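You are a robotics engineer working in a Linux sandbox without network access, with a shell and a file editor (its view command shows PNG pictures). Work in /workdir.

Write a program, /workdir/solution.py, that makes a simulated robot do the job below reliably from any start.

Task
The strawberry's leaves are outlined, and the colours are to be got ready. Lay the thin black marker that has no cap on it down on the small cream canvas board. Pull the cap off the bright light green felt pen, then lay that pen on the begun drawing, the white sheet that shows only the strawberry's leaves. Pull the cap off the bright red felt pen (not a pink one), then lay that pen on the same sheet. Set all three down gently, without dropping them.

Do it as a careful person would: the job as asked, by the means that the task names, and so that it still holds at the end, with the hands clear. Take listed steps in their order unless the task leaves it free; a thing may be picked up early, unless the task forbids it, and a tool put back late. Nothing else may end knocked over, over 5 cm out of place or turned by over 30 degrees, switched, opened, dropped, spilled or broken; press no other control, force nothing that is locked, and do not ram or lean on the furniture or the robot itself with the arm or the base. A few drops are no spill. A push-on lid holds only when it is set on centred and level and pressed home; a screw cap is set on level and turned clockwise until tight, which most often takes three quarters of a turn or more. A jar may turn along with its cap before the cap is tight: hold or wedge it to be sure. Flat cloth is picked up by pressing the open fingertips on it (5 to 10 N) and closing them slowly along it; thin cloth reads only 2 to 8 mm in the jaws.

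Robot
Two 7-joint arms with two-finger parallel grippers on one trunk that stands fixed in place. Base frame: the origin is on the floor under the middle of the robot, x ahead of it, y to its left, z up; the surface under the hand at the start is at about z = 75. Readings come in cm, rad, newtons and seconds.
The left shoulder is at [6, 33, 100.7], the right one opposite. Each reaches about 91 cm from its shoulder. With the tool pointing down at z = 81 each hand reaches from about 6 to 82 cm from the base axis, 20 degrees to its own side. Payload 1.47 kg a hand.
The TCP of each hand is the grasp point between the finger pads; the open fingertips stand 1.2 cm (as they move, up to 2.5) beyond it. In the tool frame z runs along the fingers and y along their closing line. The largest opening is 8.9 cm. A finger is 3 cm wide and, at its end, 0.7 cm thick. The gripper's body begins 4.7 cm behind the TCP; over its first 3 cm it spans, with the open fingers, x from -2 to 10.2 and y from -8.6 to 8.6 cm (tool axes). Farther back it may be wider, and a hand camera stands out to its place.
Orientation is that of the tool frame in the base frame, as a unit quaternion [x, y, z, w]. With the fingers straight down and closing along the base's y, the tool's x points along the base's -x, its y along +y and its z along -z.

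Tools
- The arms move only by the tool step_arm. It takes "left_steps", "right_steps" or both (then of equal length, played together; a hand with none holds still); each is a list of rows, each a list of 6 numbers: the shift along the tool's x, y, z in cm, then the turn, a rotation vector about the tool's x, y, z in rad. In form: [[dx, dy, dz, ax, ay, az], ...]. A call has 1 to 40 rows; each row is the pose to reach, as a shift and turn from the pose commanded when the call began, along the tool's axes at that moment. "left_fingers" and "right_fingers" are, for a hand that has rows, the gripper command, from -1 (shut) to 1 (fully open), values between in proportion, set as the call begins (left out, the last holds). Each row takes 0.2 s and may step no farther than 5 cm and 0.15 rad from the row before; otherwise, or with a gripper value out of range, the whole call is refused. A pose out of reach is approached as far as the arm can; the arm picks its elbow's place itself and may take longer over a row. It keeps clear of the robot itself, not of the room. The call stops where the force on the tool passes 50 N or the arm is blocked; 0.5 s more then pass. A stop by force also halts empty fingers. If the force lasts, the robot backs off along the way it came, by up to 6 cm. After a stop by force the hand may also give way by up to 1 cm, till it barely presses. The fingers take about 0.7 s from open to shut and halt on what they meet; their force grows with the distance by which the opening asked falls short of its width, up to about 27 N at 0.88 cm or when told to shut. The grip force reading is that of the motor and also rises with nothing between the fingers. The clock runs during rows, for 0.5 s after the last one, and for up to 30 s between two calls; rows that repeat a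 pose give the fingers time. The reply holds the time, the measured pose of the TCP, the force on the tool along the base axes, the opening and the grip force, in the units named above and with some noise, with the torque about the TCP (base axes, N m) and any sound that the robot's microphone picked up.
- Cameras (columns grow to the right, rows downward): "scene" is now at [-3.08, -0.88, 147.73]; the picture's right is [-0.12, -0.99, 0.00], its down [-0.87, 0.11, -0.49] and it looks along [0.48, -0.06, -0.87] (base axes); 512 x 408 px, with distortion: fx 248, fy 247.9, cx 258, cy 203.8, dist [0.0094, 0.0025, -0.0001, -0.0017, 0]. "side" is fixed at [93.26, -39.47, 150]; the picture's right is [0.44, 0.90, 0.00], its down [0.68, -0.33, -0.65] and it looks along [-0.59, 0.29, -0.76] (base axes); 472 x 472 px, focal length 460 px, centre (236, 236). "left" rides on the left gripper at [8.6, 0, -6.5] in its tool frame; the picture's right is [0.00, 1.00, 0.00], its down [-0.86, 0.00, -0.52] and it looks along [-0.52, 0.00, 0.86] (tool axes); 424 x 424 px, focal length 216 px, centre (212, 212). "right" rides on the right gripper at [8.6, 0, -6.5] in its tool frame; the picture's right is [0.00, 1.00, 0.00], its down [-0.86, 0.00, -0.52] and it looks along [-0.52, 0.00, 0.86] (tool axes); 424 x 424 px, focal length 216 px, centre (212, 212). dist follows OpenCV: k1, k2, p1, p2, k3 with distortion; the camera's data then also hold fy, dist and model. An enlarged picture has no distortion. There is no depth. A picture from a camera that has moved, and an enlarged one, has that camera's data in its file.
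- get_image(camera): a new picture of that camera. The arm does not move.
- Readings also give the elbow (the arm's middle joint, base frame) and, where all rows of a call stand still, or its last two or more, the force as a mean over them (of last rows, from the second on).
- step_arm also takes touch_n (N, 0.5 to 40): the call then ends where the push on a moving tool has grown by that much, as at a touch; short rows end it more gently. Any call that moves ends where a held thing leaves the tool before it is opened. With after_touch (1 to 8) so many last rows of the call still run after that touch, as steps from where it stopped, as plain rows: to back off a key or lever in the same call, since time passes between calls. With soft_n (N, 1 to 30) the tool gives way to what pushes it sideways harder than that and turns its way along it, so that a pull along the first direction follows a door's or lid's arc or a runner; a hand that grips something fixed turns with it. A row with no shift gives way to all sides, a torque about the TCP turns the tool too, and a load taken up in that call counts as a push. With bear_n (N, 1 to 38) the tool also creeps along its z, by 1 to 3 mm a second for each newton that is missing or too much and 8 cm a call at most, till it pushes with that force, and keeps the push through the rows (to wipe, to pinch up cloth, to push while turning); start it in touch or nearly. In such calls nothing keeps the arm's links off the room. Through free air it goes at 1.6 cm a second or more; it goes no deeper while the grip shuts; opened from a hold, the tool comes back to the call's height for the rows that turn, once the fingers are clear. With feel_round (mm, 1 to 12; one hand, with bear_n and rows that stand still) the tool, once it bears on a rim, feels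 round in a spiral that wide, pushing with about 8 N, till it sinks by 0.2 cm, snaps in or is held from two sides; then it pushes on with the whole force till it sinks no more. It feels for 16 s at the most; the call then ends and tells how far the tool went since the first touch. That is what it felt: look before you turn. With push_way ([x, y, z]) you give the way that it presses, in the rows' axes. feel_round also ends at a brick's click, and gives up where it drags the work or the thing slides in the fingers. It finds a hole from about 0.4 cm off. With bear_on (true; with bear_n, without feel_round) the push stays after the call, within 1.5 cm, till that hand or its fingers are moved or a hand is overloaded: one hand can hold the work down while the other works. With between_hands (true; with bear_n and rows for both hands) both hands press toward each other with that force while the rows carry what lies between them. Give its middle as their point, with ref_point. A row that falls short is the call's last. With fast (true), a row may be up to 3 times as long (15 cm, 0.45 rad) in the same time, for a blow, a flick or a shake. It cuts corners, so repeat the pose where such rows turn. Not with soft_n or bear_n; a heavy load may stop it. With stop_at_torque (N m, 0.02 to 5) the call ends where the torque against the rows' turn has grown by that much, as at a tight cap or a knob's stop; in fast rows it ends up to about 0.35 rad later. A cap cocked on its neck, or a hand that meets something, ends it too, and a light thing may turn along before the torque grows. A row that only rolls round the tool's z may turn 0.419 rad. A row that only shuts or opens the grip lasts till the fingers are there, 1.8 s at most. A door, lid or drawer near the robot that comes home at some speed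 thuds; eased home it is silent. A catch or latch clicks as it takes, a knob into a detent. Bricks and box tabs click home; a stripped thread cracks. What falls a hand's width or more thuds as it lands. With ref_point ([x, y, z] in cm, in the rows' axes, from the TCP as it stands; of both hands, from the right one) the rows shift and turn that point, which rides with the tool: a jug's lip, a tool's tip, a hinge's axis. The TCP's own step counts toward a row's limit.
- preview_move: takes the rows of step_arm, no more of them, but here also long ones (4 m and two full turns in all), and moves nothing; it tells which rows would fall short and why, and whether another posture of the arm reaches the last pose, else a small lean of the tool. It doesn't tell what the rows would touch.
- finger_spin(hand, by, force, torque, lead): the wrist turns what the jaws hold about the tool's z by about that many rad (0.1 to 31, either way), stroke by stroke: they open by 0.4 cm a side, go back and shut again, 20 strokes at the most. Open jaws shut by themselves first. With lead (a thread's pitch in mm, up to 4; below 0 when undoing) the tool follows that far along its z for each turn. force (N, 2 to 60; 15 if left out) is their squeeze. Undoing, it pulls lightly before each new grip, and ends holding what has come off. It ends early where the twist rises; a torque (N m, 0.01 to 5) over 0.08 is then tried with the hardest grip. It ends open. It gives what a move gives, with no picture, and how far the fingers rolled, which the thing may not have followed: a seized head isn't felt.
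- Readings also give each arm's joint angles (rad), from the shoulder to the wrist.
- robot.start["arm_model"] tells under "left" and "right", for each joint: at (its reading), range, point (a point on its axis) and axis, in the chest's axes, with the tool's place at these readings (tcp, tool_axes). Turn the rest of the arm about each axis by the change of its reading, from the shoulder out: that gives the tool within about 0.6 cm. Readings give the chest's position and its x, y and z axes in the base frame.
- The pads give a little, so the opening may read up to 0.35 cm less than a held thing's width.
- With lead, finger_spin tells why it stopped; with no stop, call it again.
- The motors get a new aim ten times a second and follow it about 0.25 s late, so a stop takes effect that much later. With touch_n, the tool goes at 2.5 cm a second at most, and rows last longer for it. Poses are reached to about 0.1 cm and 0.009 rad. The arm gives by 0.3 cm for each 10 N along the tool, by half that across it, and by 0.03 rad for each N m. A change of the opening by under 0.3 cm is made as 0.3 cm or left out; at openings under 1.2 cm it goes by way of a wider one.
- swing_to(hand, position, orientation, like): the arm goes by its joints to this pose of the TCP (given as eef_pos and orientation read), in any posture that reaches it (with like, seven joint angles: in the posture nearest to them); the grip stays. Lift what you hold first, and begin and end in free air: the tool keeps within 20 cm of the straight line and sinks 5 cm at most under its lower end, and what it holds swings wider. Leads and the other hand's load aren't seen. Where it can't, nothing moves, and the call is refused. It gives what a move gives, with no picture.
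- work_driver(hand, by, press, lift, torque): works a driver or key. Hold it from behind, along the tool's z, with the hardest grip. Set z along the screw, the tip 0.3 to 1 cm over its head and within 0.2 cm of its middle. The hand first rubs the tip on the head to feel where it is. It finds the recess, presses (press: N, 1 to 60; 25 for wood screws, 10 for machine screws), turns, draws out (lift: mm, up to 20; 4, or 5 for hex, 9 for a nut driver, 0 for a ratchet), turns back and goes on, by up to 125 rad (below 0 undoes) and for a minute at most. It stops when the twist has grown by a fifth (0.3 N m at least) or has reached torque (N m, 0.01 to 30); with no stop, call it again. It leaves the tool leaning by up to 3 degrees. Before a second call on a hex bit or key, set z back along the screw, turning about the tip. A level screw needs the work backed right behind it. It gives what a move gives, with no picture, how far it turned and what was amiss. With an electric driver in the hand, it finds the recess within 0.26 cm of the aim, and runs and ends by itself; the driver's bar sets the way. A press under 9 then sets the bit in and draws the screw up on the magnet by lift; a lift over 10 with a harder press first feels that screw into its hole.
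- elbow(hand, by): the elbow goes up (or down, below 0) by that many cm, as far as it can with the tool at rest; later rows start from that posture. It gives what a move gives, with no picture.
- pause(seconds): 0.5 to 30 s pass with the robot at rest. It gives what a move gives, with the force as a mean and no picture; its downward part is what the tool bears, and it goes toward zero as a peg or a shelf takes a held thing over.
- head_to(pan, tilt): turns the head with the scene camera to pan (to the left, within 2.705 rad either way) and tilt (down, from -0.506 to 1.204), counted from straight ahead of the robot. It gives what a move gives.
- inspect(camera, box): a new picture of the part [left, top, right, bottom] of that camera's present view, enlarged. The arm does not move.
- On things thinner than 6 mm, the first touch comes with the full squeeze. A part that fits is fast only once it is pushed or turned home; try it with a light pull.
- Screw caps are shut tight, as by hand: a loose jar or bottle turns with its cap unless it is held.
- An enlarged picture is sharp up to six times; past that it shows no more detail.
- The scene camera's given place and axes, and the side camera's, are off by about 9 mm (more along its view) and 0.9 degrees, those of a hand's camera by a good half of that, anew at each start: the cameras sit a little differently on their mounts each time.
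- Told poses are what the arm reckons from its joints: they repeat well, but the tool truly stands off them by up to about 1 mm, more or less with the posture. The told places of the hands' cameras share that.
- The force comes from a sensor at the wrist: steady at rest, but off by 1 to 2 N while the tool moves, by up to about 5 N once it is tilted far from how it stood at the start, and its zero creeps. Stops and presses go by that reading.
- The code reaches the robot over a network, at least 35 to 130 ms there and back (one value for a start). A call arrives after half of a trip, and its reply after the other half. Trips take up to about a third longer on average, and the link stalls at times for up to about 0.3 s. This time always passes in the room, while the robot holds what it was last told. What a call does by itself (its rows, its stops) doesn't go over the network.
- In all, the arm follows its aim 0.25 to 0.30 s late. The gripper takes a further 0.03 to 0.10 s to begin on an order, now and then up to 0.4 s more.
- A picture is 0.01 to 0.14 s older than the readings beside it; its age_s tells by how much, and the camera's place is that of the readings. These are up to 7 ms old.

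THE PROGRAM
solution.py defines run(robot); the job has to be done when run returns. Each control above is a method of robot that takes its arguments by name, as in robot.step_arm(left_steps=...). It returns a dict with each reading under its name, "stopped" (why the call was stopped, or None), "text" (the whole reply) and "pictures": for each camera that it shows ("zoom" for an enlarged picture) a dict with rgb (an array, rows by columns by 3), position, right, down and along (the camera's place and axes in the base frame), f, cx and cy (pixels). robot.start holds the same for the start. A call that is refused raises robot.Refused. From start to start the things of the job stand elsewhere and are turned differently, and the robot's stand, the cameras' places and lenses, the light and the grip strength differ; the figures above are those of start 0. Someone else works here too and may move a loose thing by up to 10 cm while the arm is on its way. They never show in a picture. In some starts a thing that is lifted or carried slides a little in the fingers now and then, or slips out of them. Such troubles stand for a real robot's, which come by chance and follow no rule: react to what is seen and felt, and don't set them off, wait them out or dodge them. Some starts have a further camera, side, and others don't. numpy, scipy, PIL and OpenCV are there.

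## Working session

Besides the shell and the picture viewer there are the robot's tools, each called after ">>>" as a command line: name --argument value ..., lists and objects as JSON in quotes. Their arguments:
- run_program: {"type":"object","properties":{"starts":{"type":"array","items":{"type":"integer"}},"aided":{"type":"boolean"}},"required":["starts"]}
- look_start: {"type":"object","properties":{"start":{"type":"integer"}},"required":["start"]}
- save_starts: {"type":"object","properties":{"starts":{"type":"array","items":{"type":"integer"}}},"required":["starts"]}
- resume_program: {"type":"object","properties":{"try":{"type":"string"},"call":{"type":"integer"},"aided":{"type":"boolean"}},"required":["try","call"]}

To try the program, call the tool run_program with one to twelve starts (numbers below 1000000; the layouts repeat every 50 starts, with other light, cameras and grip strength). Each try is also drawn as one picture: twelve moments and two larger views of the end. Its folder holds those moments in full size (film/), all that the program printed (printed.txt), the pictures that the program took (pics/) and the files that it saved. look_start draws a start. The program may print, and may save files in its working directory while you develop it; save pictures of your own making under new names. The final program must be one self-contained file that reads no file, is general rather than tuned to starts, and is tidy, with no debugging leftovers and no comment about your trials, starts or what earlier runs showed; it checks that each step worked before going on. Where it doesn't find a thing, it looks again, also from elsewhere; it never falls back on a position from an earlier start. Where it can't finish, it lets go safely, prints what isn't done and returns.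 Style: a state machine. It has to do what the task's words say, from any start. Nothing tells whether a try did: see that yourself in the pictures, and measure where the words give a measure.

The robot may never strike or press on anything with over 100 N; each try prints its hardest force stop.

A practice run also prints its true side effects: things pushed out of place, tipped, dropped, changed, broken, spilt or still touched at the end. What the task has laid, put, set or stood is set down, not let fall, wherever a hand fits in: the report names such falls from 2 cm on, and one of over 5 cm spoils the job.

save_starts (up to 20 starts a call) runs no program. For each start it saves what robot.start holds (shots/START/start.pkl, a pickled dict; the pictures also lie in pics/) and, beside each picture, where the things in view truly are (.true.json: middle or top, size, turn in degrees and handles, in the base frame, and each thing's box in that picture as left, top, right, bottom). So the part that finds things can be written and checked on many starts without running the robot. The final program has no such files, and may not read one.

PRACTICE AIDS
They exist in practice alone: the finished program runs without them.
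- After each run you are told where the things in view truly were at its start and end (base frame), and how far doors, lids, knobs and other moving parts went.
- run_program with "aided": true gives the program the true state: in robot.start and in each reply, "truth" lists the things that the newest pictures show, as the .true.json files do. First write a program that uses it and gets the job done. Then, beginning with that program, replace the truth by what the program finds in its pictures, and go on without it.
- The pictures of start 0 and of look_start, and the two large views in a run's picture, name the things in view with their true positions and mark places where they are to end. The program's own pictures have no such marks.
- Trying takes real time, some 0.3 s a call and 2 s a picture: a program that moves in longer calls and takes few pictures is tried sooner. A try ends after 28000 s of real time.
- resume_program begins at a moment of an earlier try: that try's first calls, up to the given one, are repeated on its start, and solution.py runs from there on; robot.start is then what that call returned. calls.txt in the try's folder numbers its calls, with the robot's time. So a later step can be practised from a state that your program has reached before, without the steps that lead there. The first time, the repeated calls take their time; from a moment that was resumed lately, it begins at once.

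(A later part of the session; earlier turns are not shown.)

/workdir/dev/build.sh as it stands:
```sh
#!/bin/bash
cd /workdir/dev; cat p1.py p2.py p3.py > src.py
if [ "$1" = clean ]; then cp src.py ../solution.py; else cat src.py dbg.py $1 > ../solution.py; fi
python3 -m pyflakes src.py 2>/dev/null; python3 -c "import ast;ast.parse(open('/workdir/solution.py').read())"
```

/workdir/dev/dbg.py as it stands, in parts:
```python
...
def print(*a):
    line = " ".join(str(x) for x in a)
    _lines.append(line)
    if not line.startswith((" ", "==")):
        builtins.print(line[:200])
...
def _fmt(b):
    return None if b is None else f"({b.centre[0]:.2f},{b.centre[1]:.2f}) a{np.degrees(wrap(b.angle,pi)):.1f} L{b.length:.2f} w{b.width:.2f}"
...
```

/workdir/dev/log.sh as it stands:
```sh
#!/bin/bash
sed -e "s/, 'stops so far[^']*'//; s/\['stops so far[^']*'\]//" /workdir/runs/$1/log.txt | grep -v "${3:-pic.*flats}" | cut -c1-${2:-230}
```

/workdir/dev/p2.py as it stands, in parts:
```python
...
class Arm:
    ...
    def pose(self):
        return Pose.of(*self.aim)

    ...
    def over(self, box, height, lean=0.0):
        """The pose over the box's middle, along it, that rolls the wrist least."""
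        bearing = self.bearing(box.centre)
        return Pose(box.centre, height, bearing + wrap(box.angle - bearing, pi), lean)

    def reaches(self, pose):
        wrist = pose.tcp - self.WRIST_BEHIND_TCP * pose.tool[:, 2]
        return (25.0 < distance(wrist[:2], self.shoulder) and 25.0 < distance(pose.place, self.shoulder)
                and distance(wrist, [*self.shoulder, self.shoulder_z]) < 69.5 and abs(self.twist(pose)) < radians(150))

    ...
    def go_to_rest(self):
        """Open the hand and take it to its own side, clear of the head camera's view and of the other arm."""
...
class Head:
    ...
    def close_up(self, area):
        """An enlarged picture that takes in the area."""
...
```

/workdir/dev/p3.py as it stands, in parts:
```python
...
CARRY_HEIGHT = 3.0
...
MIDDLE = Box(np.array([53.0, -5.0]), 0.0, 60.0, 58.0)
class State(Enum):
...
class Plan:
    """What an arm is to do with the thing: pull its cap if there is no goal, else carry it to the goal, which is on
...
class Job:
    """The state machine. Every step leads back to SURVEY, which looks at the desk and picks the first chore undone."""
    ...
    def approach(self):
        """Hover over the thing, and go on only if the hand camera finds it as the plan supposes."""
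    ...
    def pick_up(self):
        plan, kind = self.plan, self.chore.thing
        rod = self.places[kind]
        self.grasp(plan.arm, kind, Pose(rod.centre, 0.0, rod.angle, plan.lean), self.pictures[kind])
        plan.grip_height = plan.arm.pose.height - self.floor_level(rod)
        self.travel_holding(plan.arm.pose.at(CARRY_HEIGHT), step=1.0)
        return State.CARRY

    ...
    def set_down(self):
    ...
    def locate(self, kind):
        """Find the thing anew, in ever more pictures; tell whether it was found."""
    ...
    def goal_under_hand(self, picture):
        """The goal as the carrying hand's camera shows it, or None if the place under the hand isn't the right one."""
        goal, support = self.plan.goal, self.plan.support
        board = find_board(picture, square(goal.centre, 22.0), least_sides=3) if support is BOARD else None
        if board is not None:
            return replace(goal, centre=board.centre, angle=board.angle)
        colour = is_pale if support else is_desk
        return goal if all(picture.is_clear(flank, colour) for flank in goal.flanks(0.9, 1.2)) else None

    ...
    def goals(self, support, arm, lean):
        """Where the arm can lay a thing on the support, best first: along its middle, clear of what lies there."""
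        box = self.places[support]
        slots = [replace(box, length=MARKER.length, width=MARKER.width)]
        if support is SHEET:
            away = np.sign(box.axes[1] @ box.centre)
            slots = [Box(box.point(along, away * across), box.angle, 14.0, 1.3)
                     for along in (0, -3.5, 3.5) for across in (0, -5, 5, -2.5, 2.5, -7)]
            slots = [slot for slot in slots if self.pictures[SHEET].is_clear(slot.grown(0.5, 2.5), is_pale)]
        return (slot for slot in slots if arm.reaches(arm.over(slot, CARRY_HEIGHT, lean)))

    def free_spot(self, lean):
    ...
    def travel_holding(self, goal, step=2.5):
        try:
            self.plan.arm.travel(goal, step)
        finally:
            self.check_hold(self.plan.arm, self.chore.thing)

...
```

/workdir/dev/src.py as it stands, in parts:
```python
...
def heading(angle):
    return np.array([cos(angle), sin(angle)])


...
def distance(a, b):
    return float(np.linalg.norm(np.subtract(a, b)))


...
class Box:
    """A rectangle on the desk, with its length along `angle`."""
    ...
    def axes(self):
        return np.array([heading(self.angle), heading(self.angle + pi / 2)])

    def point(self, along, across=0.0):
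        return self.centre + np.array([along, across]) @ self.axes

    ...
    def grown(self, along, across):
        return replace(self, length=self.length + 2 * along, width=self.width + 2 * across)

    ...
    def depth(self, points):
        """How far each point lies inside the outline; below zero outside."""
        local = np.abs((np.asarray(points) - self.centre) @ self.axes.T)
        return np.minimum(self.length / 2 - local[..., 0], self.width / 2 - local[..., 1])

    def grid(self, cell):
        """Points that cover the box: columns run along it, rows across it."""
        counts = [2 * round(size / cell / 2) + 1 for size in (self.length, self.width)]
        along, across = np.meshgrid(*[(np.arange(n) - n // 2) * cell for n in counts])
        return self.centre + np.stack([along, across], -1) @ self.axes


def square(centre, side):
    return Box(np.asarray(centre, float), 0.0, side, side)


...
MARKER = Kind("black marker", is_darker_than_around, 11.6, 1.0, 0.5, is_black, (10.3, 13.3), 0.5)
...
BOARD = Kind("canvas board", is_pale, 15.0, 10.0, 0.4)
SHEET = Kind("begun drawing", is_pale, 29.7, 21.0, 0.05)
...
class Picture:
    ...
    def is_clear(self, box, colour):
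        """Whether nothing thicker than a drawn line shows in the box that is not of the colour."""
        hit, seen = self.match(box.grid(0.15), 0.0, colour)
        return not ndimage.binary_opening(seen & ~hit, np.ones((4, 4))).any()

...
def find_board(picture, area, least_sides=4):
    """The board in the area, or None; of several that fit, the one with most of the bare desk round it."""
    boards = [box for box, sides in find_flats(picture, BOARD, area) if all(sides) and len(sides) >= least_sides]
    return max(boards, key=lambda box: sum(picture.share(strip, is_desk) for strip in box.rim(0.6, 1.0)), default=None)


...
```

>>> run_program --starts '[100]'

```text
start 100: the program ran to its end; ended at 175 s after 90 calls; force stops 0; side effects: none; picture: runs/015_start100/film.png
truly, at the start (base frame, cm): fine marker middle [70.4, -17.6, 75.5], turned 142.0 degrees; canvas board middle [32.7, 6.8, 75.2], turned 68.0 degrees; lime felt pen middle [41.1, -12.0, 75.6], turned -90.0 degrees; begun strawberry drawing middle [67.1, -12.6, 75.0], its own corners [[57.0, 2.5, 75.0], [56.3, -27.1, 75.0], [77.2, -27.7, 75.0], [78.0, 2.0, 75.0]], 100% lying open; felt pen middle [41.1, -22.0, 75.6], turned -90.0 degrees; felt pen middle [62.1, 10.5, 75.6], turned -3.0 degrees; felt pen cap middle [61.8, 4.7, 75.6], turned -3.0 degrees; forest felt pen middle [66.2, 10.3, 75.6], turned -4.0 degrees; sky felt pen middle [67.6, 10.5, 75.6], turned -4.0 degrees; navy felt pen middle [69.0, 10.5, 75.6], turned 86.0 degrees; forest felt pen cap middle [65.8, 4.6, 75.6], turned -4.0 degrees; sky felt pen cap middle [67.2, 4.8, 75.6], turned -4.0 degrees; felt pen middle [70.5, 10.5, 75.6], turned -4.0 degrees; navy felt pen cap middle [68.5, 4.7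, 75.6], turned 86.0 degrees; felt pen cap middle [70.1, 4.7, 75.6], turned -4.0 degrees; dot-to-dot sheet middle [63.0, 30.0, 75.0], its own corners [[52.9, 37.9, 75.0], [52.1, 23.2, 75.0], [73.1, 22.1, 75.0], [73.9, 36.8, 75.0]], 100% lying open
truly, at the end (base frame, cm): fine marker middle [70.4, -17.6, 75.5], turned 142.0 degrees; canvas board middle [32.7, 6.8, 75.2], turned 68.0 degrees; lime felt pen middle [41.1, -12.0, 75.6], turned -90.0 degrees; begun strawberry drawing middle [67.1, -12.6, 75.0], its own corners [[57.0, 2.5, 75.0], [56.3, -27.1, 75.0], [77.2, -27.7, 75.0], [78.0, 2.0, 75.0]], 100% lying open; felt pen middle [41.1, -22.0, 75.6], turned -90.0 degrees; right table drawer middle [48.7, -45.0, 65.5], slid to 0.0 (shut 0.0, open 32.0); strawberry colouring page middle [63.5, -52.5, 75.0], its own corners [[52.5, -38.0, 75.0], [53.5, -67.7, 75.0], [74.5, -67.0, 75.0], [73.5, -37.3, 75.0]], 100% lying open; pencil sketch of cherries middle [63.5, 48.5, 75.0], its own corners [[52.5, 55.1, 75.0], [53.5, 40.4, 75.0], [74.5, 41.9, 75.0], [73.5, 56.6, 75.0]], 100% lying open; felt pen cap middle [35.3, -22.0, 75.6], turned -90.0 degrees; ruler middle [69.0, 63.5, 75.1], turned -2.0 degrees
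truly, parts that move: left table drawer slides from 0 (shut) to 320 (open) mm: 0 at the start, 0 to 0 on the way, 0 at the end; right table drawer slides from 0 (shut) to 320 (open) mm: 0 at the start, 0 to 0 on the way, 0 at the end
24 0.3 1.4 9.0 0.05 [-0.6, -0.8, 0.4, 3.0, 0.3, 0.9, 1.2] [0.0, -0.2, -0.2]
24 0.3 1.4 1.3 0.05 [-0.6, -0.4, 0.5, 3.0, 0.4, 0.5, 1.2] [0.0, -0.1, 0.2]
22 0.3 1.4 9.0 0.06 [-0.6, -0.9, 0.4, 3.0, 0.3, 1.0, 1.1] [-0.3, -0.2, -0.2]
22 0.3 1.4 1.3 0.06 [-0.6, -0.5, 0.5, 3.1, 0.4, 0.6, 1.1] [0.1, 0.0, -0.2]
20 0.3 0.0 1.3 FAIL the left hand did not get to [25. 39.] 1.19  120.7] | left joints allow a turn about the tool's z of: [2.793, 0.0] | chest position: [-0.0, 0.01, 100.7] | chest axes: [[1.0, 0.0, 0.0], [0.0, 1.0, 0.0], [0.0, 0.0, 1.0]] | head pan, tilt: [-0.033, 1.075]
20 0.3 1.4 9.0 0.09 [-0.8, -1.1, 0.6, 3.0, 0.6, 1.2, 1.0] [0.1, -0.1, -0.5]
20 0.3 1.4 1.3 FAIL the left hand did not get to [25. 39.] 1.76  120.7] | left joints allow a turn about the tool's z of: [5.236, 0.0] | chest position: [-0.0, 0.01, 100.7] | chest axes: [[1.0, 0.0, 0.0], [0.0, 1.0, 0.0], [0.0, 0.0, 1.0]] | head pan, tilt: [-0.033, 1.075]
18 0.3 1.4 9.0 0.06 [0.2, -1.3, -0.6, 3.1, -0.6, 1.3, 1.9] [0.0, -0.4, -0.3]
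18 0.3 1.4 1.3 0.12 [0.4, -1.3, -1.3, 3.2, -1.3, 1.3, 2.1] [0.2, -0.5, -0.4]
16 0.3 0.0 1.3 FAIL the left hand did not get to [21. 38.] 1.75 0.7] | left joints allow a turn about the tool's z of: [2.793, -2.094] | chest position: [-0.0, 0.01, 100.7] | chest axes: [[1.0, 0.0, 0.0], [0.0, 1.0, 0.0], [0.0, 0.0, 1.0]] | head pan, tilt: [-0.033, 1.075]
16 0.3 1.4 9.0 0.05 [0.5, -1.6, -0.8, 3.1, -0.8, 1.6, 2.1] [0.0, -0.4, -0.7]
16 0.3 1.4 1.3 FAIL the left hand did not get to [21. 38.] 1.65 0.7] | left joints allow a turn about the tool's z of: [4.014, -0.698] | chest position: [-0.0, 0.01, 100.7] | chest axes: [[1.0, 0.0, 0.0], [0.0, 1.0, 0.0], [0.0, 0.0, 1.0]] | head pan, tilt: [-0.033, 1.075]
16 -0.1 -1.4 1.3 FAIL the left hand did not get to [22. 31.] 1.71 0.7] | left joints allow a turn about the tool's z of: [1.396, -3.665] | chest position: [-0.0, 0.01, 100.7] | chest axes: [[1.0, 0.0, 0.0], [0.0, 1.0, 0.0], [0.0, 0.0, 1.0]] | head pan, tilt: [-0.033, 1.075]
16 0.6 0.5 1.3 FAIL the left hand did not get to [19. 42.] 0.92 0.7] | left joints allow a turn about the tool's z of: [3.142, -1.745] | chest position: [-0.0, 0.01, 100.7] | chest axes: [[1.0, 0.0, 0.0], [0.0, 1.0, 0.0], [0.0, 0.0, 1.0]] | head pan, tilt: [-0.033, 1.075]
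```

```bash
cd /workdir/dev && python3 - <<'E'
s=open('p2.py').read()
s=s.replace('''        return (25.0 < distance(wrist[:2], self.shoulder) and 25.0 < distance(pose.place, self.shoulder)
''','''        return (min(distance(wrist[:2], self.shoulder), distance(pose.place, self.shoulder)) > 22.0
''')
open('p2.py','w').write(s)
s=open('p3.py').read()
s=s.replace('''        goal, support = self.plan.goal, self.plan.support
        board = find_board(picture, square(goal.centre, 22.0), least_sides=3) if support is BOARD else None
        if board is not None:
            return replace(goal, centre=board.centre, angle=board.angle)
''','''        goal, support = self.plan.goal, self.plan.support
        board = find_board(picture, square(goal.centre, 22.0), least_sides=3) if support is BOARD else None
        if board is not None:
            self.places[BOARD] = board
            return next(self.goals(BOARD, self.plan.arm, self.plan.lean), None)
''')
old=s[s.index("        box = self.places[support]\n        slots"):s.index("        return (slot for slot in slots if arm.reaches")]
new='''        box = self.places[support]
        if support is BOARD:
            slots = [Box(box.point(0, across), box.angle, MARKER.length, MARKER.width) for across in (0, -2, 2)]
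        else:
            away = np.sign(box.axes[1] @ box.centre)
            slots = [Box(box.point(along, away * across), box.angle, 14.0, 1.3)
                     for along in (0, -3.5, 3.5) for across in (0, -5, 5, -2.5, 2.5, -7)]
            slots = [slot for slot in slots if self.pictures[SHEET].is_clear(slot.grown(0.5, 2.5), is_pale)]
'''
s=s.replace(old,new)
open('p3.py','w').write(s)
E
cat > premove.py <<'E'

# ---- displaces things with the robot before the job (development only)
def _premove(job, chore, rng):
    job.chore, kind = chore, chore.thing
    for _ in range(4):
        for arm in job.arms: arm.go_to_rest()
        job.middle = job.head.close_up(MIDDLE)
        job.locate(BOARD); job.locate(SHEET); job.locate(kind)
        rod = job.places[kind]; wide = job.head.close_up(square(rod.centre, 44))
        for _ in range(500):
            goal = replace(rod, centre=rod.centre + rng.uniform(5, 10) * heading(rng.uniform(0, 2 * pi)), angle=rod.angle + rng.normal() * TURN)
            takers = [(a, l) for l in np.radians([0, -6, -12, -18, -24]) for a in job.arms[:1] if a.reaches(a.over(rod, 9, l)) and a.reaches(a.over(goal, 9, l))]
            board_free = job.places[BOARD].grown(1, 1).depth(goal.grid(0.5)).max() < 0
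            if takers and board_free and wide.is_clear(goal.grown(0.6, 1.7), is_ground): break
        job.plan = Plan(*takers[0], goal, None)
        if job.approach() is State.PICK_UP: break
    job.pick_up()
    arm = job.plan.arm
    job.travel_holding(arm.over(goal, CARRY_HEIGHT, job.plan.lean)); job.set_down()
    print("MOVED", kind.name, _fmt(goal))
TURN = 0.5
_run0 = run
def run(robot):
    rng = np.random.default_rng(int(robot.start["pictures"]["scene"]["rgb"].sum()) + 1)
    job = Job(robot)
    for chore in job.chores:
        _premove(job, chore, rng)
    for arm in job.arms: arm.go_to_rest()
    class Later:
        start = dict(job.link.readings, pictures={})
        def __getattr__(self, name): return getattr(robot, name)
    _run0(Later())
E
./build.sh premove.py
```

```text
(no output)
```

>>> run_program --starts '[151,152,157,159,164,166,170,172]'

```text
start 151: the program ran to its end; ended at 331 s after 190 calls; force stops 0; side effects: none; picture: runs/016_start151/film.png
truly, at the start (base frame, cm): fine marker middle [65.4, -12.6, 75.5], turned 142.0 degrees; canvas board middle [35.9, 31.4, 75.2], turned -82.0 degrees; lime felt pen middle [36.0, -7.0, 75.6], turned -90.0 degrees; begun strawberry drawing middle [62.1, -7.6, 75.0], its own corners [[52.0, 7.5, 75.0], [51.2, -22.2, 75.0], [72.2, -22.7, 75.0], [73.0, 7.0, 75.0]], 100% lying open; felt pen middle [36.0, -17.0, 75.6], turned -90.0 degrees; strawberry colouring page middle [58.5, -47.5, 75.0], its own corners [[47.5, -33.0, 75.0], [48.5, -62.7, 75.0], [69.5, -62.0, 75.0], [68.5, -32.3, 75.0]], 100% lying open; fine marker cap middle [70.8, -29.2, 75.7], turned 70.0 degrees; felt pen middle [57.1, 15.5, 75.6], turned -3.0 degrees; felt pen cap middle [30.3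, -17.0, 75.6], turned -90.0 degrees; felt pen cap middle [56.8, 9.7, 75.6], turned -3.0 degrees; ink pad middle [78.9, -34.0, 75.6], turned -90.0 degrees; forest felt pen middle [61.2, 15.3, 75.6], turned -4.0 degrees; sky felt pen middle [62.6, 15.5, 75.6], turned -4.0 degrees; forest felt pen cap middle [60.8, 9.6, 75.6], turned -4.0 degrees; navy felt pen middle [64.0, 15.5, 75.6], turned 86.0 degrees; sky felt pen cap middle [62.2, 9.8, 75.6], turned -4.0 degrees
truly, at the end (base frame, cm): fine marker middle [36.0, 31.3, 75.9], turned -173.0 degrees; canvas board middle [35.9, 31.4, 75.2], turned -82.0 degrees; lime felt pen middle [62.3, -8.1, 75.7], turned -2.0 degrees; begun strawberry drawing middle [62.1, -7.6, 75.0], its own corners [[52.0, 7.6, 75.0], [51.2, -22.1, 75.0], [72.2, -22.7, 75.0], [73.0, 7.0, 75.0]], 100% lying open; felt pen middle [57.3, -8.0, 75.7], turned -2.0 degrees; pencil sketch of cherries middle [58.5, 53.5, 75.0], its own corners [[47.5, 60.1, 75.0], [48.6, 45.4, 75.0], [69.5, 46.8, 75.0], [68.5, 61.6, 75.0]], 100% lying open; strawberry colouring page middle [58.5, -47.5, 75.0], its own corners [[47.5, -33.0, 75.0], [48.5, -62.7, 75.0], [69.5, -62.0, 75.0], [68.5, -32.3, 75.0]], 100% lying open; ruler middle [64.0, 68.5, 75.1], turned -2.0 degrees; felt pen cap middle [29.0, -23.8, 75.6], turned -81.0 degrees; dot-to-dot sheet middle [58.0, 35.0, 75.0], its own corners [[47.9, 42.9, 75.0], [47.1, 28.2, 75.0], [68.1, 27.0, 75.0], [68.9, 41.8, 75.0]], 100% lying open; paint dish middle [66.5, -75.0, 77.3], turned -90.0 degrees
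truly, parts that move: ink pad lid turns from 0 (shut) to 180 (open) degrees: 180 at the start, 180 to 180 on the way, 180 at the end
MOVED black marker (74.54,-16.28) a18.6 L11.89 w1.23
MOVED green pen (34.24,-0.48) a-36.2 L14.63 w1.40
MOVED red pen (34.46,-23.14) a8.7 L14.63 w1.45
Done: the marker lies on the board and both uncapped pens lie on the drawing.
head [-0.79  0.7 ] eye [[-0.21, 0.63, -0.13], [0.07, -0.34, 0.31]]

start 152: the program ran to its end; ended at 375 s after 205 calls; force stops 0; side effects: none; picture: runs/016_start152/film.png
truly, at the start (base frame, cm): fine marker middle [65.4, -17.6, 75.5], turned 142.0 degrees; canvas board middle [37.0, 19.1, 75.2], turned 107.0 degrees; lime felt pen middle [36.0, -12.0, 75.6], turned -90.0 degrees; begun strawberry drawing middle [62.1, -12.6, 75.0], its own corners [[52.0, 2.5, 75.0], [51.2, -27.2, 75.0], [72.2, -27.7, 75.0], [73.0, 2.0, 75.0]], 100% lying open; felt pen middle [36.0, -22.0, 75.6], turned -90.0 degrees; felt pen cap middle [56.8, 4.7, 75.6], turned -3.0 degrees; felt pen middle [57.1, 10.5, 75.6], turned -3.0 degrees; forest felt pen cap middle [60.8, 4.6, 75.6], turned -4.0 degrees; forest felt pen middle [61.2, 10.3, 75.6], turned -4.0 degrees; sky felt pen cap middle [62.2, 4.8, 75.6], turned -4.0 degrees; sky felt pen middle [62.6, 10.5, 75.6], turned -4.0 degrees; navy felt pen cap middle [63.5, 4.7, 75.6], turned 86.0 degrees; navy felt pen middle [64.0, 10.5, 75.6], turned 86.0 degrees; felt pen cap middle [65.1, 4.7, 75.6], turned -4.0 degrees; felt pen middle [65.5, 10.5, 75.6], turned -4.0 degrees; magenta felt pen middle [68.1, 9.5, 75.6], turned -5.0 degrees
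truly, at the end (base frame, cm): fine marker middle [37.1, 19.1, 75.9], turned -162.0 degrees; canvas board middle [37.0, 19.1, 75.2], turned 107.0 degrees; lime felt pen middle [62.7, -12.8, 75.7], turned 0.0 degrees; begun strawberry drawing middle [62.2, -12.6, 75.0], its own corners [[52.1, 2.6, 75.0], [51.2, -27.1, 75.0], [72.2, -27.7, 75.0], [73.1, 2.0, 75.0]], 100% lying open; felt pen middle [57.4, -12.9, 75.7], turned 0.0 degrees; strawberry colouring page middle [58.5, -52.5, 75.0], its own corners [[47.5, -38.0, 75.0], [48.5, -67.7, 75.0], [69.5, -67.0, 75.0], [68.5, -37.3, 75.0]], 100% lying open; pencil sketch of cherries middle [58.5, 48.5, 75.0], its own corners [[47.5, 55.1, 75.0], [48.5, 40.4, 75.0], [69.5, 41.8, 75.0], [68.5, 56.6, 75.0]], 100% lying open; ruler middle [64.0, 63.5, 75.1], turned -2.0 degrees; dot-to-dot sheet middle [58.0, 30.0, 75.0], its own corners [[47.9, 37.9, 75.0], [47.1, 23.2, 75.0], [68.1, 22.0, 75.0], [68.9, 36.8, 75.0]], 100% lying open; paint dish middle [66.5, -80.0, 77.3], turned -90.0 degrees
truly, parts that move: left table drawer slides from 0 (shut) to 320 (open) mm: 0 at the start, 0 to 0 on the way, 0 at the end; ink pad lid turns from 0 (shut) to 180 (open) degrees: 180 at the start, 180 to 180 on the way, 180 at the end
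MOVED black marker (74.50,-17.82) a50.1 L12.02 w1.25
MOVED green pen (43.88,-14.76) a14.6 L14.74 w1.40
MOVED red pen (41.09,-27.18) a-5.0 L14.79 w1.55
Done: the marker lies on the board and both uncapped pens lie on the drawing.
head [-0.45  0.17] eye [[0.13, 0.25, 0.03], [-0.86, 0.1, 0.84]]

start 157: the program ran to its end; ended at 427 s after 236 calls; force stops 0; side effects: none; picture: runs/016_start157/film.png
truly, at the start (base frame, cm): fine marker middle [65.4, -12.6, 75.5], turned 142.0 degrees; canvas board middle [30.9, 5.1, 75.2], turned -56.0 degrees; lime felt pen middle [36.0, -7.0, 75.6], turned -90.0 degrees; begun strawberry drawing middle [62.1, -7.6, 75.0], its own corners [[52.0, 7.5, 75.0], [51.2, -22.2, 75.0], [72.2, -22.7, 75.0], [73.0, 7.0, 75.0]], 100% lying open; felt pen middle [36.0, -17.0, 75.6], turned -90.0 degrees; felt pen cap middle [56.8, 9.7, 75.6], turned -3.0 degrees; felt pen middle [57.1, 15.5, 75.6], turned -3.0 degrees; forest felt pen cap middle [60.8, 9.6, 75.6], turned -4.0 degrees; sky felt pen cap middle [62.2, 9.8, 75.6], turned -4.0 degrees; forest felt pen middle [61.2, 15.3, 75.6], turned -4.0 degrees; navy felt pen cap middle [63.5, 9.7, 75.6], turned 86.0 degrees; sky felt pen middle [62.6, 15.5, 75.6], turned -4.0 degrees; navy felt pen middle [64.0, 15.5, 75.6], turned 86.0 degrees; felt pen cap middle [65.1, 9.7, 75.6], turned -4.0 degrees; felt pen middle [65.5, 15.5, 75.6], turned -4.0 degrees; strawberry colouring page middle [58.5, -47.5, 75.0], its own corners [[47.5, -33.0, 75.0], [48.5, -62.7, 75.0], [69.5, -62.0, 75.0], [68.5, -32.3, 75.0]], 100% lying open
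truly, at the end (base frame, cm): fine marker middle [31.1, 5.5, 75.9], turned -146.0 degrees; canvas board middle [30.9, 5.1, 75.2], turned -56.0 degrees; lime felt pen middle [61.8, -8.2, 75.7], turned -2.0 degrees; begun strawberry drawing middle [62.1, -7.6, 75.0], its own corners [[52.0, 7.5, 75.0], [51.2, -22.1, 75.0], [72.2, -22.7, 75.0], [73.0, 7.0, 75.0]], 100% lying open; felt pen middle [56.6, -7.8, 75.7], turned -2.0 degrees; pencil sketch of cherries middle [58.5, 53.5, 75.0], its own corners [[47.5, 60.1, 75.0], [48.6, 45.4, 75.0], [69.5, 46.8, 75.0], [68.5, 61.6, 75.0]], 100% lying open; strawberry colouring page middle [58.5, -47.5, 75.0], its own corners [[47.5, -33.0, 75.0], [48.5, -62.7, 75.0], [69.5, -62.0, 75.0], [68.5, -32.3, 75.0]], 100% lying open; ruler middle [64.0, 68.5, 75.1], turned -2.0 degrees; dot-to-dot sheet middle [58.0, 35.0, 75.0], its own corners [[47.9, 42.9, 75.0], [47.1, 28.2, 75.0], [68.1, 27.0, 75.0], [68.9, 41.8, 75.0]], 100% lying open; paint dish middle [66.5, -75.0, 77.3], turned -90.0 degrees
truly, parts that move: ink pad lid turns from 0 (shut) to 180 (open) degrees: 180 at the start, 180 to 180 on the way, 180 at the end
MOVED black marker (66.77,-22.10) a45.3 L11.54 w1.10
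MOVED green pen (38.41,-11.37) a-11.8 L14.45 w1.40
MOVED red pen (31.97,-24.90) a8.4 L14.35 w1.45
UNCAP: the left hand did not get to [ 26. -26.]
UNCAP: the left hand did not get to [ 26. -26.]
Done: the marker lies on the board and both uncapped pens lie on the drawing.
head [ 0.93 -0.56] eye [[-0.3, 0.21, 1.12], [-0.0, 0.09, -0.31]]

start 159: the program ran to its end; ended at 333 s after 190 calls; force stops 0; side effects: none; picture: runs/016_start159/film.png
truly, at the start (base frame, cm): fine marker middle [65.4, -17.6, 75.5], turned 142.0 degrees; canvas board middle [42.1, 4.2, 75.2], turned -86.0 degrees; lime felt pen middle [36.1, -12.0, 75.6], turned -90.0 degrees; begun strawberry drawing middle [62.1, -12.6, 75.0], its own corners [[52.0, 2.5, 75.0], [51.3, -27.1, 75.0], [72.2, -27.7, 75.0], [73.0, 2.0, 75.0]], 100% lying open; felt pen middle [36.1, -22.0, 75.6], turned -90.0 degrees; felt pen cap middle [30.3, -22.0, 75.6], turned -90.0 degrees; felt pen cap middle [56.8, 4.7, 75.6], turned -3.0 degrees; felt pen middle [57.1, 10.5, 75.6], turned -3.0 degrees; forest felt pen cap middle [60.8, 4.6, 75.6], turned -4.0 degrees; forest felt pen middle [61.2, 10.3, 75.6], turned -4.0 degrees; sky felt pen cap middle [62.2, 4.8, 75.6], turned -4.0 degrees; lime felt pen cap middle [30.3, -12.0, 75.6], turned -90.0 degrees; sky felt pen middle [62.6, 10.5, 75.6], turned -4.0 degrees; navy felt pen cap middle [63.5, 4.7, 75.6], turned 86.0 degrees; navy felt pen middle [64.0, 10.5, 75.6], turned 86.0 degrees; felt pen cap middle [65.1, 4.7, 75.6], turned -4.0 degrees
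truly, at the end (base frame, cm): fine marker middle [42.6, 4.2, 75.9], turned -176.0 degrees; canvas board middle [42.1, 4.2, 75.2], turned -86.0 degrees; lime felt pen middle [62.3, -13.2, 75.7], turned -2.0 degrees; begun strawberry drawing middle [62.1, -12.6, 75.0], its own corners [[52.0, 2.5, 75.0], [51.2, -27.1, 75.0], [72.2, -27.7, 75.0], [73.0, 2.0, 75.0]], 100% lying open; felt pen middle [57.3, -12.9, 75.7], turned -2.0 degrees; strawberry colouring page middle [58.5, -52.5, 75.0], its own corners [[47.5, -38.0, 75.0], [48.5, -67.7, 75.0], [69.5, -67.0, 75.0], [68.5, -37.3, 75.0]], 100% lying open; pencil sketch of cherries middle [58.5, 48.5, 75.0], its own corners [[47.5, 55.1, 75.0], [48.5, 40.4, 75.0], [69.5, 41.9, 75.0], [68.5, 56.6, 75.0]], 100% lying open; ruler middle [64.0, 63.5, 75.1], turned -2.0 degrees; dot-to-dot sheet middle [58.0, 30.0, 75.0], its own corners [[47.9, 37.9, 75.0], [47.1, 23.2, 75.0], [68.1, 22.1, 75.0], [68.9, 36.8, 75.0]], 100% lying open; paint dish middle [66.5, -80.0, 77.3], turned -90.0 degrees
MOVED black marker (58.85,-17.23) a26.9 L11.81 w1.20
MOVED green pen (40.78,-17.85) a10.8 L14.74 w1.45
MOVED red pen (30.13,-25.17) a-17.0 L14.55 w1.40
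Done: the marker lies on the board and both uncapped pens lie on the drawing.
head [ 0.6  -0.53] eye [[-0.46, 0.42, 1.21], [0.35, 0.53, 0.05]]

start 164: the program ran to its end; ended at 355 s after 208 calls; force stops 0; side effects: none; picture: runs/016_start164/film.png
truly, at the start (base frame, cm): fine marker middle [65.4, -17.6, 75.5], turned 142.0 degrees; canvas board middle [39.2, 21.9, 75.2], turned 105.0 degrees; lime felt pen middle [36.0, -12.0, 75.6], turned -90.0 degrees; begun strawberry drawing middle [62.1, -12.6, 75.0], its own corners [[52.0, 2.5, 75.0], [51.2, -27.2, 75.0], [72.2, -27.7, 75.0], [73.0, 2.0, 75.0]], 100% lying open; felt pen middle [36.0, -22.0, 75.6], turned -90.0 degrees; felt pen middle [57.1, 10.5, 75.6], turned -3.0 degrees; felt pen cap middle [56.8, 4.7, 75.6], turned -3.0 degrees; forest felt pen middle [61.2, 10.3, 75.6], turned -4.0 degrees; sky felt pen middle [62.6, 10.5, 75.6], turned -4.0 degrees; forest felt pen cap middle [60.8, 4.6, 75.6], turned -4.0 degrees; felt pen cap middle [30.3, -22.0, 75.6], turned -90.0 degrees; navy felt pen middle [64.0, 10.5, 75.6], turned 86.0 degrees; sky felt pen cap middle [62.2, 4.8, 75.6], turned -4.0 degrees; navy felt pen cap middle [63.5, 4.7, 75.6], turned 86.0 degrees; felt pen middle [65.5, 10.5, 75.6], turned -4.0 degrees; dot-to-dot sheet middle [58.0, 30.0, 75.0], its own corners [[47.9, 37.9, 75.0], [47.1, 23.2, 75.0], [68.1, 22.0, 75.0], [68.9, 36.8, 75.0]], 100% lying open
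truly, at the end (base frame, cm): fine marker middle [39.6, 22.0, 75.9], turned -166.0 degrees; canvas board middle [39.2, 21.9, 75.2], turned 105.0 degrees; lime felt pen middle [61.4, -13.1, 75.7], turned -1.0 degrees; begun strawberry drawing middle [61.6, -12.5, 75.0], its own corners [[51.5, 2.6, 75.0], [50.8, -27.1, 75.0], [71.8, -27.6, 75.0], [72.5, 2.1, 75.0]], 100% lying open; felt pen middle [56.2, -12.8, 75.7], turned -1.0 degrees; strawberry colouring page middle [58.5, -52.5, 75.0], its own corners [[47.5, -38.0, 75.0], [48.5, -67.7, 75.0], [69.5, -67.0, 75.0], [68.5, -37.3, 75.0]], 100% lying open; pencil sketch of cherries middle [58.5, 48.5, 75.0], its own corners [[47.5, 55.1, 75.0], [48.5, 40.4, 75.0], [69.5, 41.8, 75.0], [68.5, 56.6, 75.0]], 100% lying open; ruler middle [64.0, 63.5, 75.1], turned -2.0 degrees; lime felt pen cap middle [31.7, -24.0, 75.6], turned -90.0 degrees; dot-to-dot sheet middle [58.0, 30.0, 75.0], its own corners [[47.9, 37.9, 75.0], [47.1, 23.2, 75.0], [68.1, 22.0, 75.0], [68.9, 36.8, 75.0]], 100% lying open; paint dish middle [66.5, -80.0, 77.3], turned -90.0 degrees
MOVED black marker (71.05,-15.08) a83.3 L11.72 w1.25
MOVED green pen (27.72,-9.29) a19.5 L14.54 w1.40
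MOVED red pen (43.29,-16.04) a-8.1 L14.45 w1.45
Done: the marker lies on the board and both uncapped pens lie on the drawing.
head [ 0.49 -0.43] eye [[0.05, -0.21, 0.04], [-0.82, -0.22, 1.21]]

start 166: the program ran to its end; ended at 318 s after 169 calls; force stops 0; side effects: none; picture: runs/016_start166/film.png
truly, at the start (base frame, cm): fine marker middle [65.4, -17.6, 75.5], turned 142.0 degrees; canvas board middle [35.2, 6.8, 75.2], turned 164.0 degrees; lime felt pen middle [36.1, -12.0, 75.6], turned -90.0 degrees; begun strawberry drawing middle [62.1, -12.6, 75.0], its own corners [[52.0, 2.5, 75.0], [51.3, -27.1, 75.0], [72.2, -27.7, 75.0], [73.0, 2.0, 75.0]], 100% lying open; felt pen middle [36.1, -22.0, 75.6], turned -90.0 degrees; felt pen cap middle [56.8, 4.7, 75.6], turned -3.0 degrees; felt pen middle [57.1, 10.5, 75.6], turned -3.0 degrees; forest felt pen cap middle [60.8, 4.6, 75.6], turned -4.0 degrees; forest felt pen middle [61.2, 10.3, 75.6], turned -4.0 degrees; sky felt pen cap middle [62.2, 4.8, 75.6], turned -4.0 degrees; sky felt pen middle [62.6, 10.5, 75.6], turned -4.0 degrees; navy felt pen cap middle [63.5, 4.7, 75.6], turned 86.0 degrees; navy felt pen middle [64.0, 10.5, 75.6], turned 86.0 degrees; felt pen cap middle [65.1, 4.7, 75.6], turned -4.0 degrees; fine marker cap middle [70.8, -34.1, 75.7], turned 70.0 degrees; felt pen middle [65.5, 10.5, 75.6], turned -4.0 degrees
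truly, at the end (base frame, cm): fine marker middle [35.1, 6.8, 75.9], turned 73.0 degrees; canvas board middle [35.2, 6.8, 75.2], turned 164.0 degrees; lime felt pen middle [61.2, -13.2, 75.7], turned -2.0 degrees; begun strawberry drawing middle [62.1, -12.6, 75.0], its own corners [[52.0, 2.5, 75.0], [51.3, -27.1, 75.0], [72.2, -27.7, 75.0], [73.0, 2.0, 75.0]], 100% lying open; felt pen middle [57.0, -13.5, 75.7], turned -2.0 degrees; strawberry colouring page middle [58.5, -52.5, 75.0], its own corners [[47.5, -38.0, 75.0], [48.5, -67.7, 75.0], [69.5, -67.0, 75.0], [68.5, -37.3, 75.0]], 100% lying open; pencil sketch of cherries middle [58.5, 48.5, 75.0], its own corners [[47.5, 55.1, 75.0], [48.5, 40.4, 75.0], [69.5, 41.9, 75.0], [68.5, 56.6, 75.0]], 100% lying open; felt pen cap middle [34.4, -28.4, 75.6], turned -94.0 degrees; ruler middle [64.0, 63.5, 75.1], turned -2.0 degrees; dot-to-dot sheet middle [58.0, 30.0, 75.0], its own corners [[47.9, 37.9, 75.0], [47.1, 23.2, 75.0], [68.1, 22.1, 75.0], [68.9, 36.8, 75.0]], 100% lying open; paint dish middle [66.5, -80.0, 77.3], turned -90.0 degrees
truly, parts that move: ink pad lid turns from 0 (shut) to 180 (open) degrees: 180 at the start, 180 to 180 on the way, 180 at the end
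MOVED black marker (58.41,-19.85) a88.8 L11.33 w1.15
MOVED green pen (36.46,-5.05) a-25.9 L14.21 w1.40
MOVED red pen (39.87,-28.93) a-4.4 L14.17 w1.40
Done: the marker lies on the board and both uncapped pens lie on the drawing.
head [ 3.45 -0.51] eye [[0.14, -0.07, 1.01], [0.03, 0.28, 1.13]]

start 170: the program ran to its end; ended at 437 s after 236 calls; force stops 0; side effects: none; picture: runs/016_start170/film.png
truly, at the start (base frame, cm): fine marker middle [65.4, -17.6, 75.5], turned 142.0 degrees; canvas board middle [28.7, 15.6, 75.2], turned -138.0 degrees; lime felt pen middle [36.0, -12.0, 75.6], turned -90.0 degrees; begun strawberry drawing middle [62.1, -12.6, 75.0], its own corners [[52.0, 2.5, 75.0], [51.2, -27.2, 75.0], [72.2, -27.7, 75.0], [73.0, 2.0, 75.0]], 100% lying open; felt pen middle [36.0, -22.0, 75.6], turned -90.0 degrees; felt pen cap middle [56.8, 4.7, 75.6], turned -3.0 degrees; felt pen middle [57.1, 10.5, 75.6], turned -3.0 degrees; forest felt pen cap middle [60.8, 4.6, 75.6], turned -4.0 degrees; sky felt pen cap middle [62.2, 4.8, 75.6], turned -4.0 degrees; forest felt pen middle [61.2, 10.3, 75.6], turned -4.0 degrees; navy felt pen cap middle [63.5, 4.7, 75.6], turned 86.0 degrees; sky felt pen middle [62.6, 10.5, 75.6], turned -4.0 degrees; felt pen cap middle [30.3, -22.0, 75.6], turned -90.0 degrees; navy felt pen middle [64.0, 10.5, 75.6], turned 86.0 degrees; felt pen cap middle [65.1, 4.7, 75.6], turned -4.0 degrees; felt pen middle [65.5, 10.5, 75.6], turned -4.0 degrees
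truly, at the end (base frame, cm): fine marker middle [28.8, 15.7, 75.9], turned 131.0 degrees; canvas board middle [28.7, 15.6, 75.2], turned -138.0 degrees; lime felt pen middle [62.4, -13.7, 75.7], turned -2.0 degrees; begun strawberry drawing middle [62.1, -12.6, 75.0], its own corners [[52.0, 2.5, 75.0], [51.3, -27.2, 75.0], [72.3, -27.7, 75.0], [73.0, 2.0, 75.0]], 100% lying open; felt pen middle [57.7, -13.4, 75.7], turned -2.0 degrees; strawberry colouring page middle [58.5, -52.5, 75.0], its own corners [[47.5, -38.0, 75.0], [48.5, -67.7, 75.0], [69.5, -67.0, 75.0], [68.5, -37.3, 75.0]], 100% lying open; pencil sketch of cherries middle [58.5, 48.5, 75.0], its own corners [[47.5, 55.1, 75.0], [48.5, 40.4, 75.0], [69.5, 41.8, 75.0], [68.5, 56.6, 75.0]], 100% lying open; ruler middle [64.0, 63.5, 75.1], turned -2.0 degrees; dot-to-dot sheet middle [58.0, 30.0, 75.0], its own corners [[47.9, 37.9, 75.0], [47.1, 23.2, 75.0], [68.1, 22.0, 75.0], [68.9, 36.8, 75.0]], 100% lying open; paint dish middle [66.5, -80.0, 77.3], turned -90.0 degrees
truly, parts that move: ink pad lid turns from 0 (shut) to 180 (open) degrees: 180 at the start, 180 to 180 on the way, 180 at the end
MOVED black marker (70.98,-26.06) a77.1 L12.06 w1.25
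MOVED green pen (42.38,-15.14) a-13.1 L14.94 w1.45
MOVED red pen (33.42,-27.80) a15.8 L14.94 w1.45
UNCAP: the left hand did not get to [ 28. -29.]
UNCAP: the left hand did not get to [ 28. -29.]
Done: the marker lies on the board and both uncapped pens lie on the drawing.
head [ 0.17 -0.25] eye [[-0.49, -0.03, 0.15], [-0.43, 0.06, 0.56]]

start 172: the program ran to its end; ended at 331 s after 176 calls; force stops 0; side effects: none; picture: runs/016_start172/film.png
truly, at the start (base frame, cm): fine marker middle [65.4, -17.6, 75.5], turned 142.0 degrees; canvas board middle [33.4, 0.9, 75.2], turned -150.0 degrees; lime felt pen middle [36.0, -12.0, 75.6], turned -90.0 degrees; begun strawberry drawing middle [62.1, -12.6, 75.0], its own corners [[52.0, 2.5, 75.0], [51.2, -27.2, 75.0], [72.2, -27.7, 75.0], [73.0, 2.0, 75.0]], 100% lying open; felt pen middle [36.0, -22.0, 75.6], turned -90.0 degrees; felt pen cap middle [30.3, -22.0, 75.6], turned -90.0 degrees; felt pen middle [57.1, 10.5, 75.6], turned -3.0 degrees; felt pen cap middle [56.8, 4.7, 75.6], turned -3.0 degrees; forest felt pen middle [61.2, 10.3, 75.6], turned -4.0 degrees; forest felt pen cap middle [60.8, 4.6, 75.6], turned -4.0 degrees; sky felt pen middle [62.6, 10.5, 75.6], turned -4.0 degrees; sky felt pen cap middle [62.2, 4.8, 75.6], turned -4.0 degrees; lime felt pen cap middle [30.3, -12.0, 75.6], turned -90.0 degrees; navy felt pen middle [64.0, 10.5, 75.6], turned 86.0 degrees; navy felt pen cap middle [63.5, 4.7, 75.6], turned 86.0 degrees; felt pen middle [65.5, 10.5, 75.6], turned -4.0 degrees
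truly, at the end (base frame, cm): fine marker middle [33.3, 0.9, 75.9], turned 121.0 degrees; canvas board middle [33.4, 0.9, 75.2], turned -150.0 degrees; lime felt pen middle [62.1, -12.6, 75.7], turned 0.0 degrees; begun strawberry drawing middle [62.1, -12.6, 75.0], its own corners [[52.0, 2.5, 75.0], [51.2, -27.2, 75.0], [72.2, -27.7, 75.0], [73.0, 2.0, 75.0]], 100% lying open; felt pen middle [56.8, -13.0, 75.7], turned 0.0 degrees; strawberry colouring page middle [58.5, -52.5, 75.0], its own corners [[47.5, -38.0, 75.0], [48.5, -67.7, 75.0], [69.5, -67.0, 75.0], [68.5, -37.3, 75.0]], 100% lying open; pencil sketch of cherries middle [58.5, 48.5, 75.0], its own corners [[47.5, 55.1, 75.0], [48.5, 40.4, 75.0], [69.5, 41.8, 75.0], [68.5, 56.6, 75.0]], 100% lying open; felt pen cap middle [35.5, -27.0, 75.6], turned -112.0 degrees; ruler middle [64.0, 63.5, 75.1], turned -2.0 degrees; dot-to-dot sheet middle [58.0, 30.0, 75.0], its own corners [[47.9, 37.9, 75.0], [47.1, 23.2, 75.0], [68.1, 22.0, 75.0], [68.9, 36.8, 75.0]], 100% lying open; paint dish middle [66.5, -80.0, 77.3], turned -90.0 degrees
truly, parts that move: ink pad lid turns from 0 (shut) to 180 (open) degrees: 180 at the start, 180 to 180 on the way, 180 at the end
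MOVED black marker (60.28,-13.04) a87.8 L11.58 w1.15
MOVED green pen (45.15,-15.24) a7.5 L14.54 w1.45
MOVED red pen (40.65,-29.09) a-22.7 L14.49 w1.45
Done: the marker lies on the board and both uncapped pens lie on the drawing.
head [-0.16  0.56] eye [[-0.17, -0.56, -0.24], [-0.88, 0.23, 0.34]]
```

```bash
cd /workdir/dev && ./log.sh 016_start170 330 | grep -B7 -A6 -m1 "did not get"; ./log.sh 016_start157 330 | grep -B2 -m1 "did not get"; cat > t7.py <<'E'
import re,glob
for f in sorted(glob.glob('/workdir/runs/01[0-6]*/log.txt')):
    L=open(f).read().split('\n')
    for i,l in enumerate(L):
        if l.startswith('== uncap'):
            rod=[x for x in L[:i] if ' rod ' in x][-1].split('pen')[1]
            nxt=[x for x in L[i+1:] if not x.startswith(' ')][0]
            if '016' in f or 'survey' not in nxt: print(f.split('/')[3],rod,nxt[:40])
E
python3 t7.py
```

```text
   257.6 step_ r n5 (38.91,-26.26) h1.99 y15 l12 gap 3.56 F[-0.5, -0.2, 0.4] q[-1.3, 0.8, 1.5, 2.4, -0.9, 1.2, 0.6] 
   260.7 step_ r n12 (38.94,-26.22) h0.33 y15 l12 gap 3.56 F[0.1, 0.1, 0.5] q[-1.3, 0.8, 1.5, 2.4, -0.9, 1.1, 0.6] 
   261.9 step_ r n1 (38.94,-26.22) h0.34 y15 l12 gap 1.27 F[0.2, 0.1, 0.5] q[-1.3, 0.8, 1.5, 2.4, -0.9, 1.1, 0.6] 
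   265.5 swing l n0 (32.02,15.97) h13.04 y180 l-0 gap 8.88 F[-0.1, -0.2, -0.2] q[0.7, -0.5, -0.1, 2.7, -0.1, 0.9, -2.5] 
   269.0 step_ l n14 (28.13,-28.74) h8.78 y-164 l12 gap 8.88 F[0.2, 0.0, 0.1] q[1.2, 0.8, 0.2, 1.3, -0.4, 1.2, -1.4] ['left hand out of reach, approached as far as the arm can: row 14 (row 14: the arm would meet the other arm; short by 0.6 cm and 0.0 rad)']
   270.3 step_ l n1 (28.16,-28.76) h8.79 y-165 l12 gap 3.6 F[0.1, -0.2, -0.2] q[1.2, 0.8, 0.2, 1.3, -0.4, 1.2, -1.4] 
   271.1 step_ l n4 (28.15,-28.72) h8.70 y-165 l12 gap 3.6 F[-0.1, -0.2, 0.2] q[1.2, 0.8, 0.2, 1.3, -0.4, 1.2, -1.4] ['left hand out of reach, approached as far as the arm can: row 1 (row 1: the arm would meet the other arm; short by 1.2 cm and 0.0 rad)']
UNCAP: the left hand did not get to [ 28. -29.]
== recover red pen
   272.1 step_ r n1 (38.94,-26.22) h0.34 y15 l12 gap 2.6 F[0.1, 0.1, 0.4] q[-1.3, 0.8, 1.5, 2.4, -0.9, 1.1, 0.6] 
   273.6 step_ r n4 (38.91,-26.25) h9.00 y15 l12 gap 2.6 F[0.1, -0.1, 0.3] q[-1.4, 0.8, 1.8, 2.4, -0.8, 1.3, 0.6] 
   274.8 step_ r n1 (38.92,-26.27) h8.98 y15 l12 gap 8.88 F[0.0, 0.1, 0.4] q[-1.4, 0.8, 1.8, 2.4, -0.8, 1.3, 0.6] 
   277.8 step_ r n11 (32.17,-59.16) h16.83 y-45 l0 gap 8.88 F[-0.1, -0.4, 0.3] q[-2.5, 1.0, 2.0, 2.3, -0.9, 1.5, 0.7] 
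   279.0 step_ l n1 (28.14,-28.73) h8.72 y-165 l12 gap 8.88 F[-0.1, -0.3, 0.1] q[1.2, 0.8, 0.2, 1.3, -0.4, 1.2, -1.4] 
   261.2 step_ l n1 (26.09,-25.68) h8.96 y-172 l12 gap 3.59 F[0.0, 0.2, 0.1] q[1.2, 0.6, 0.2, 1.5, -0.4, 1.0, -1.5] 
   262.1 step_ l n4 (26.11,-25.65) h8.61 y-172 l12 gap 3.59 F[0.0, -0.2, 0.3] q[1.2, 0.6, 0.2, 1.5, -0.4, 1.0, -1.5] ['left hand out of reach, approached as far as the arm can: row 1 (row 1: the arm would meet the other arm; short by 1.0 cm and 0.0 rad)']
UNCAP: the left hand did not get to [ 26. -26.]
016_start151  (36.99,-12.93) a-0.6 L14.64 w1.35 == survey green pen
016_start151  (34.41,-23.00) a8.6 L14.54 w1.35 == survey red pen
016_start152  (36.03,-7.09) a0.4 L14.53 w1.35 == survey green pen
016_start152  (37.97,-13.97) a0.2 L14.34 w1.30 == survey red pen
016_start157  (35.93,-17.04) a0.0 L14.64 w1.35 == survey green pen
016_start157  (31.95,-25.03) a8.4 L14.63 w1.35 UNCAP: the left hand did not get to [ 26
016_start157  (31.94,-25.16) a8.6 L14.59 w1.35 UNCAP: the left hand did not get to [ 26
016_start157  (37.00,-10.03) a-0.1 L14.49 w1.30 == survey red pen
016_start159  (37.00,-10.05) a-0.1 L14.59 w1.35 == survey green pen
016_start159  (37.02,-17.00) a-0.3 L14.50 w1.30 == survey red pen
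016_start164  (37.08,-24.05) a-0.0 L14.58 w1.35 == survey green pen
016_start164  (37.04,-9.06) a0.0 L14.51 w1.35 == survey red pen
016_start166  (36.30,-5.05) a-25.8 L14.54 w1.35 == survey green pen
016_start166  (39.87,-28.90) a-4.5 L14.50 w1.35 == survey red pen
016_start170  (36.85,-6.08) a-0.7 L14.44 w1.35 == survey green pen
016_start170  (33.43,-27.80) a15.3 L14.45 w1.35 UNCAP: the left hand did not get to [ 28
016_start170  (33.42,-27.78) a15.6 L14.45 w1.35 UNCAP: the left hand did not get to [ 28
016_start170  (38.02,-13.00) a-0.4 L14.33 w1.30 == survey red pen
016_start172  (36.97,-12.07) a22.0 L14.59 w1.35 == survey green pen
016_start172  (40.63,-29.11) a-22.9 L14.42 w1.35 == survey red pen
```

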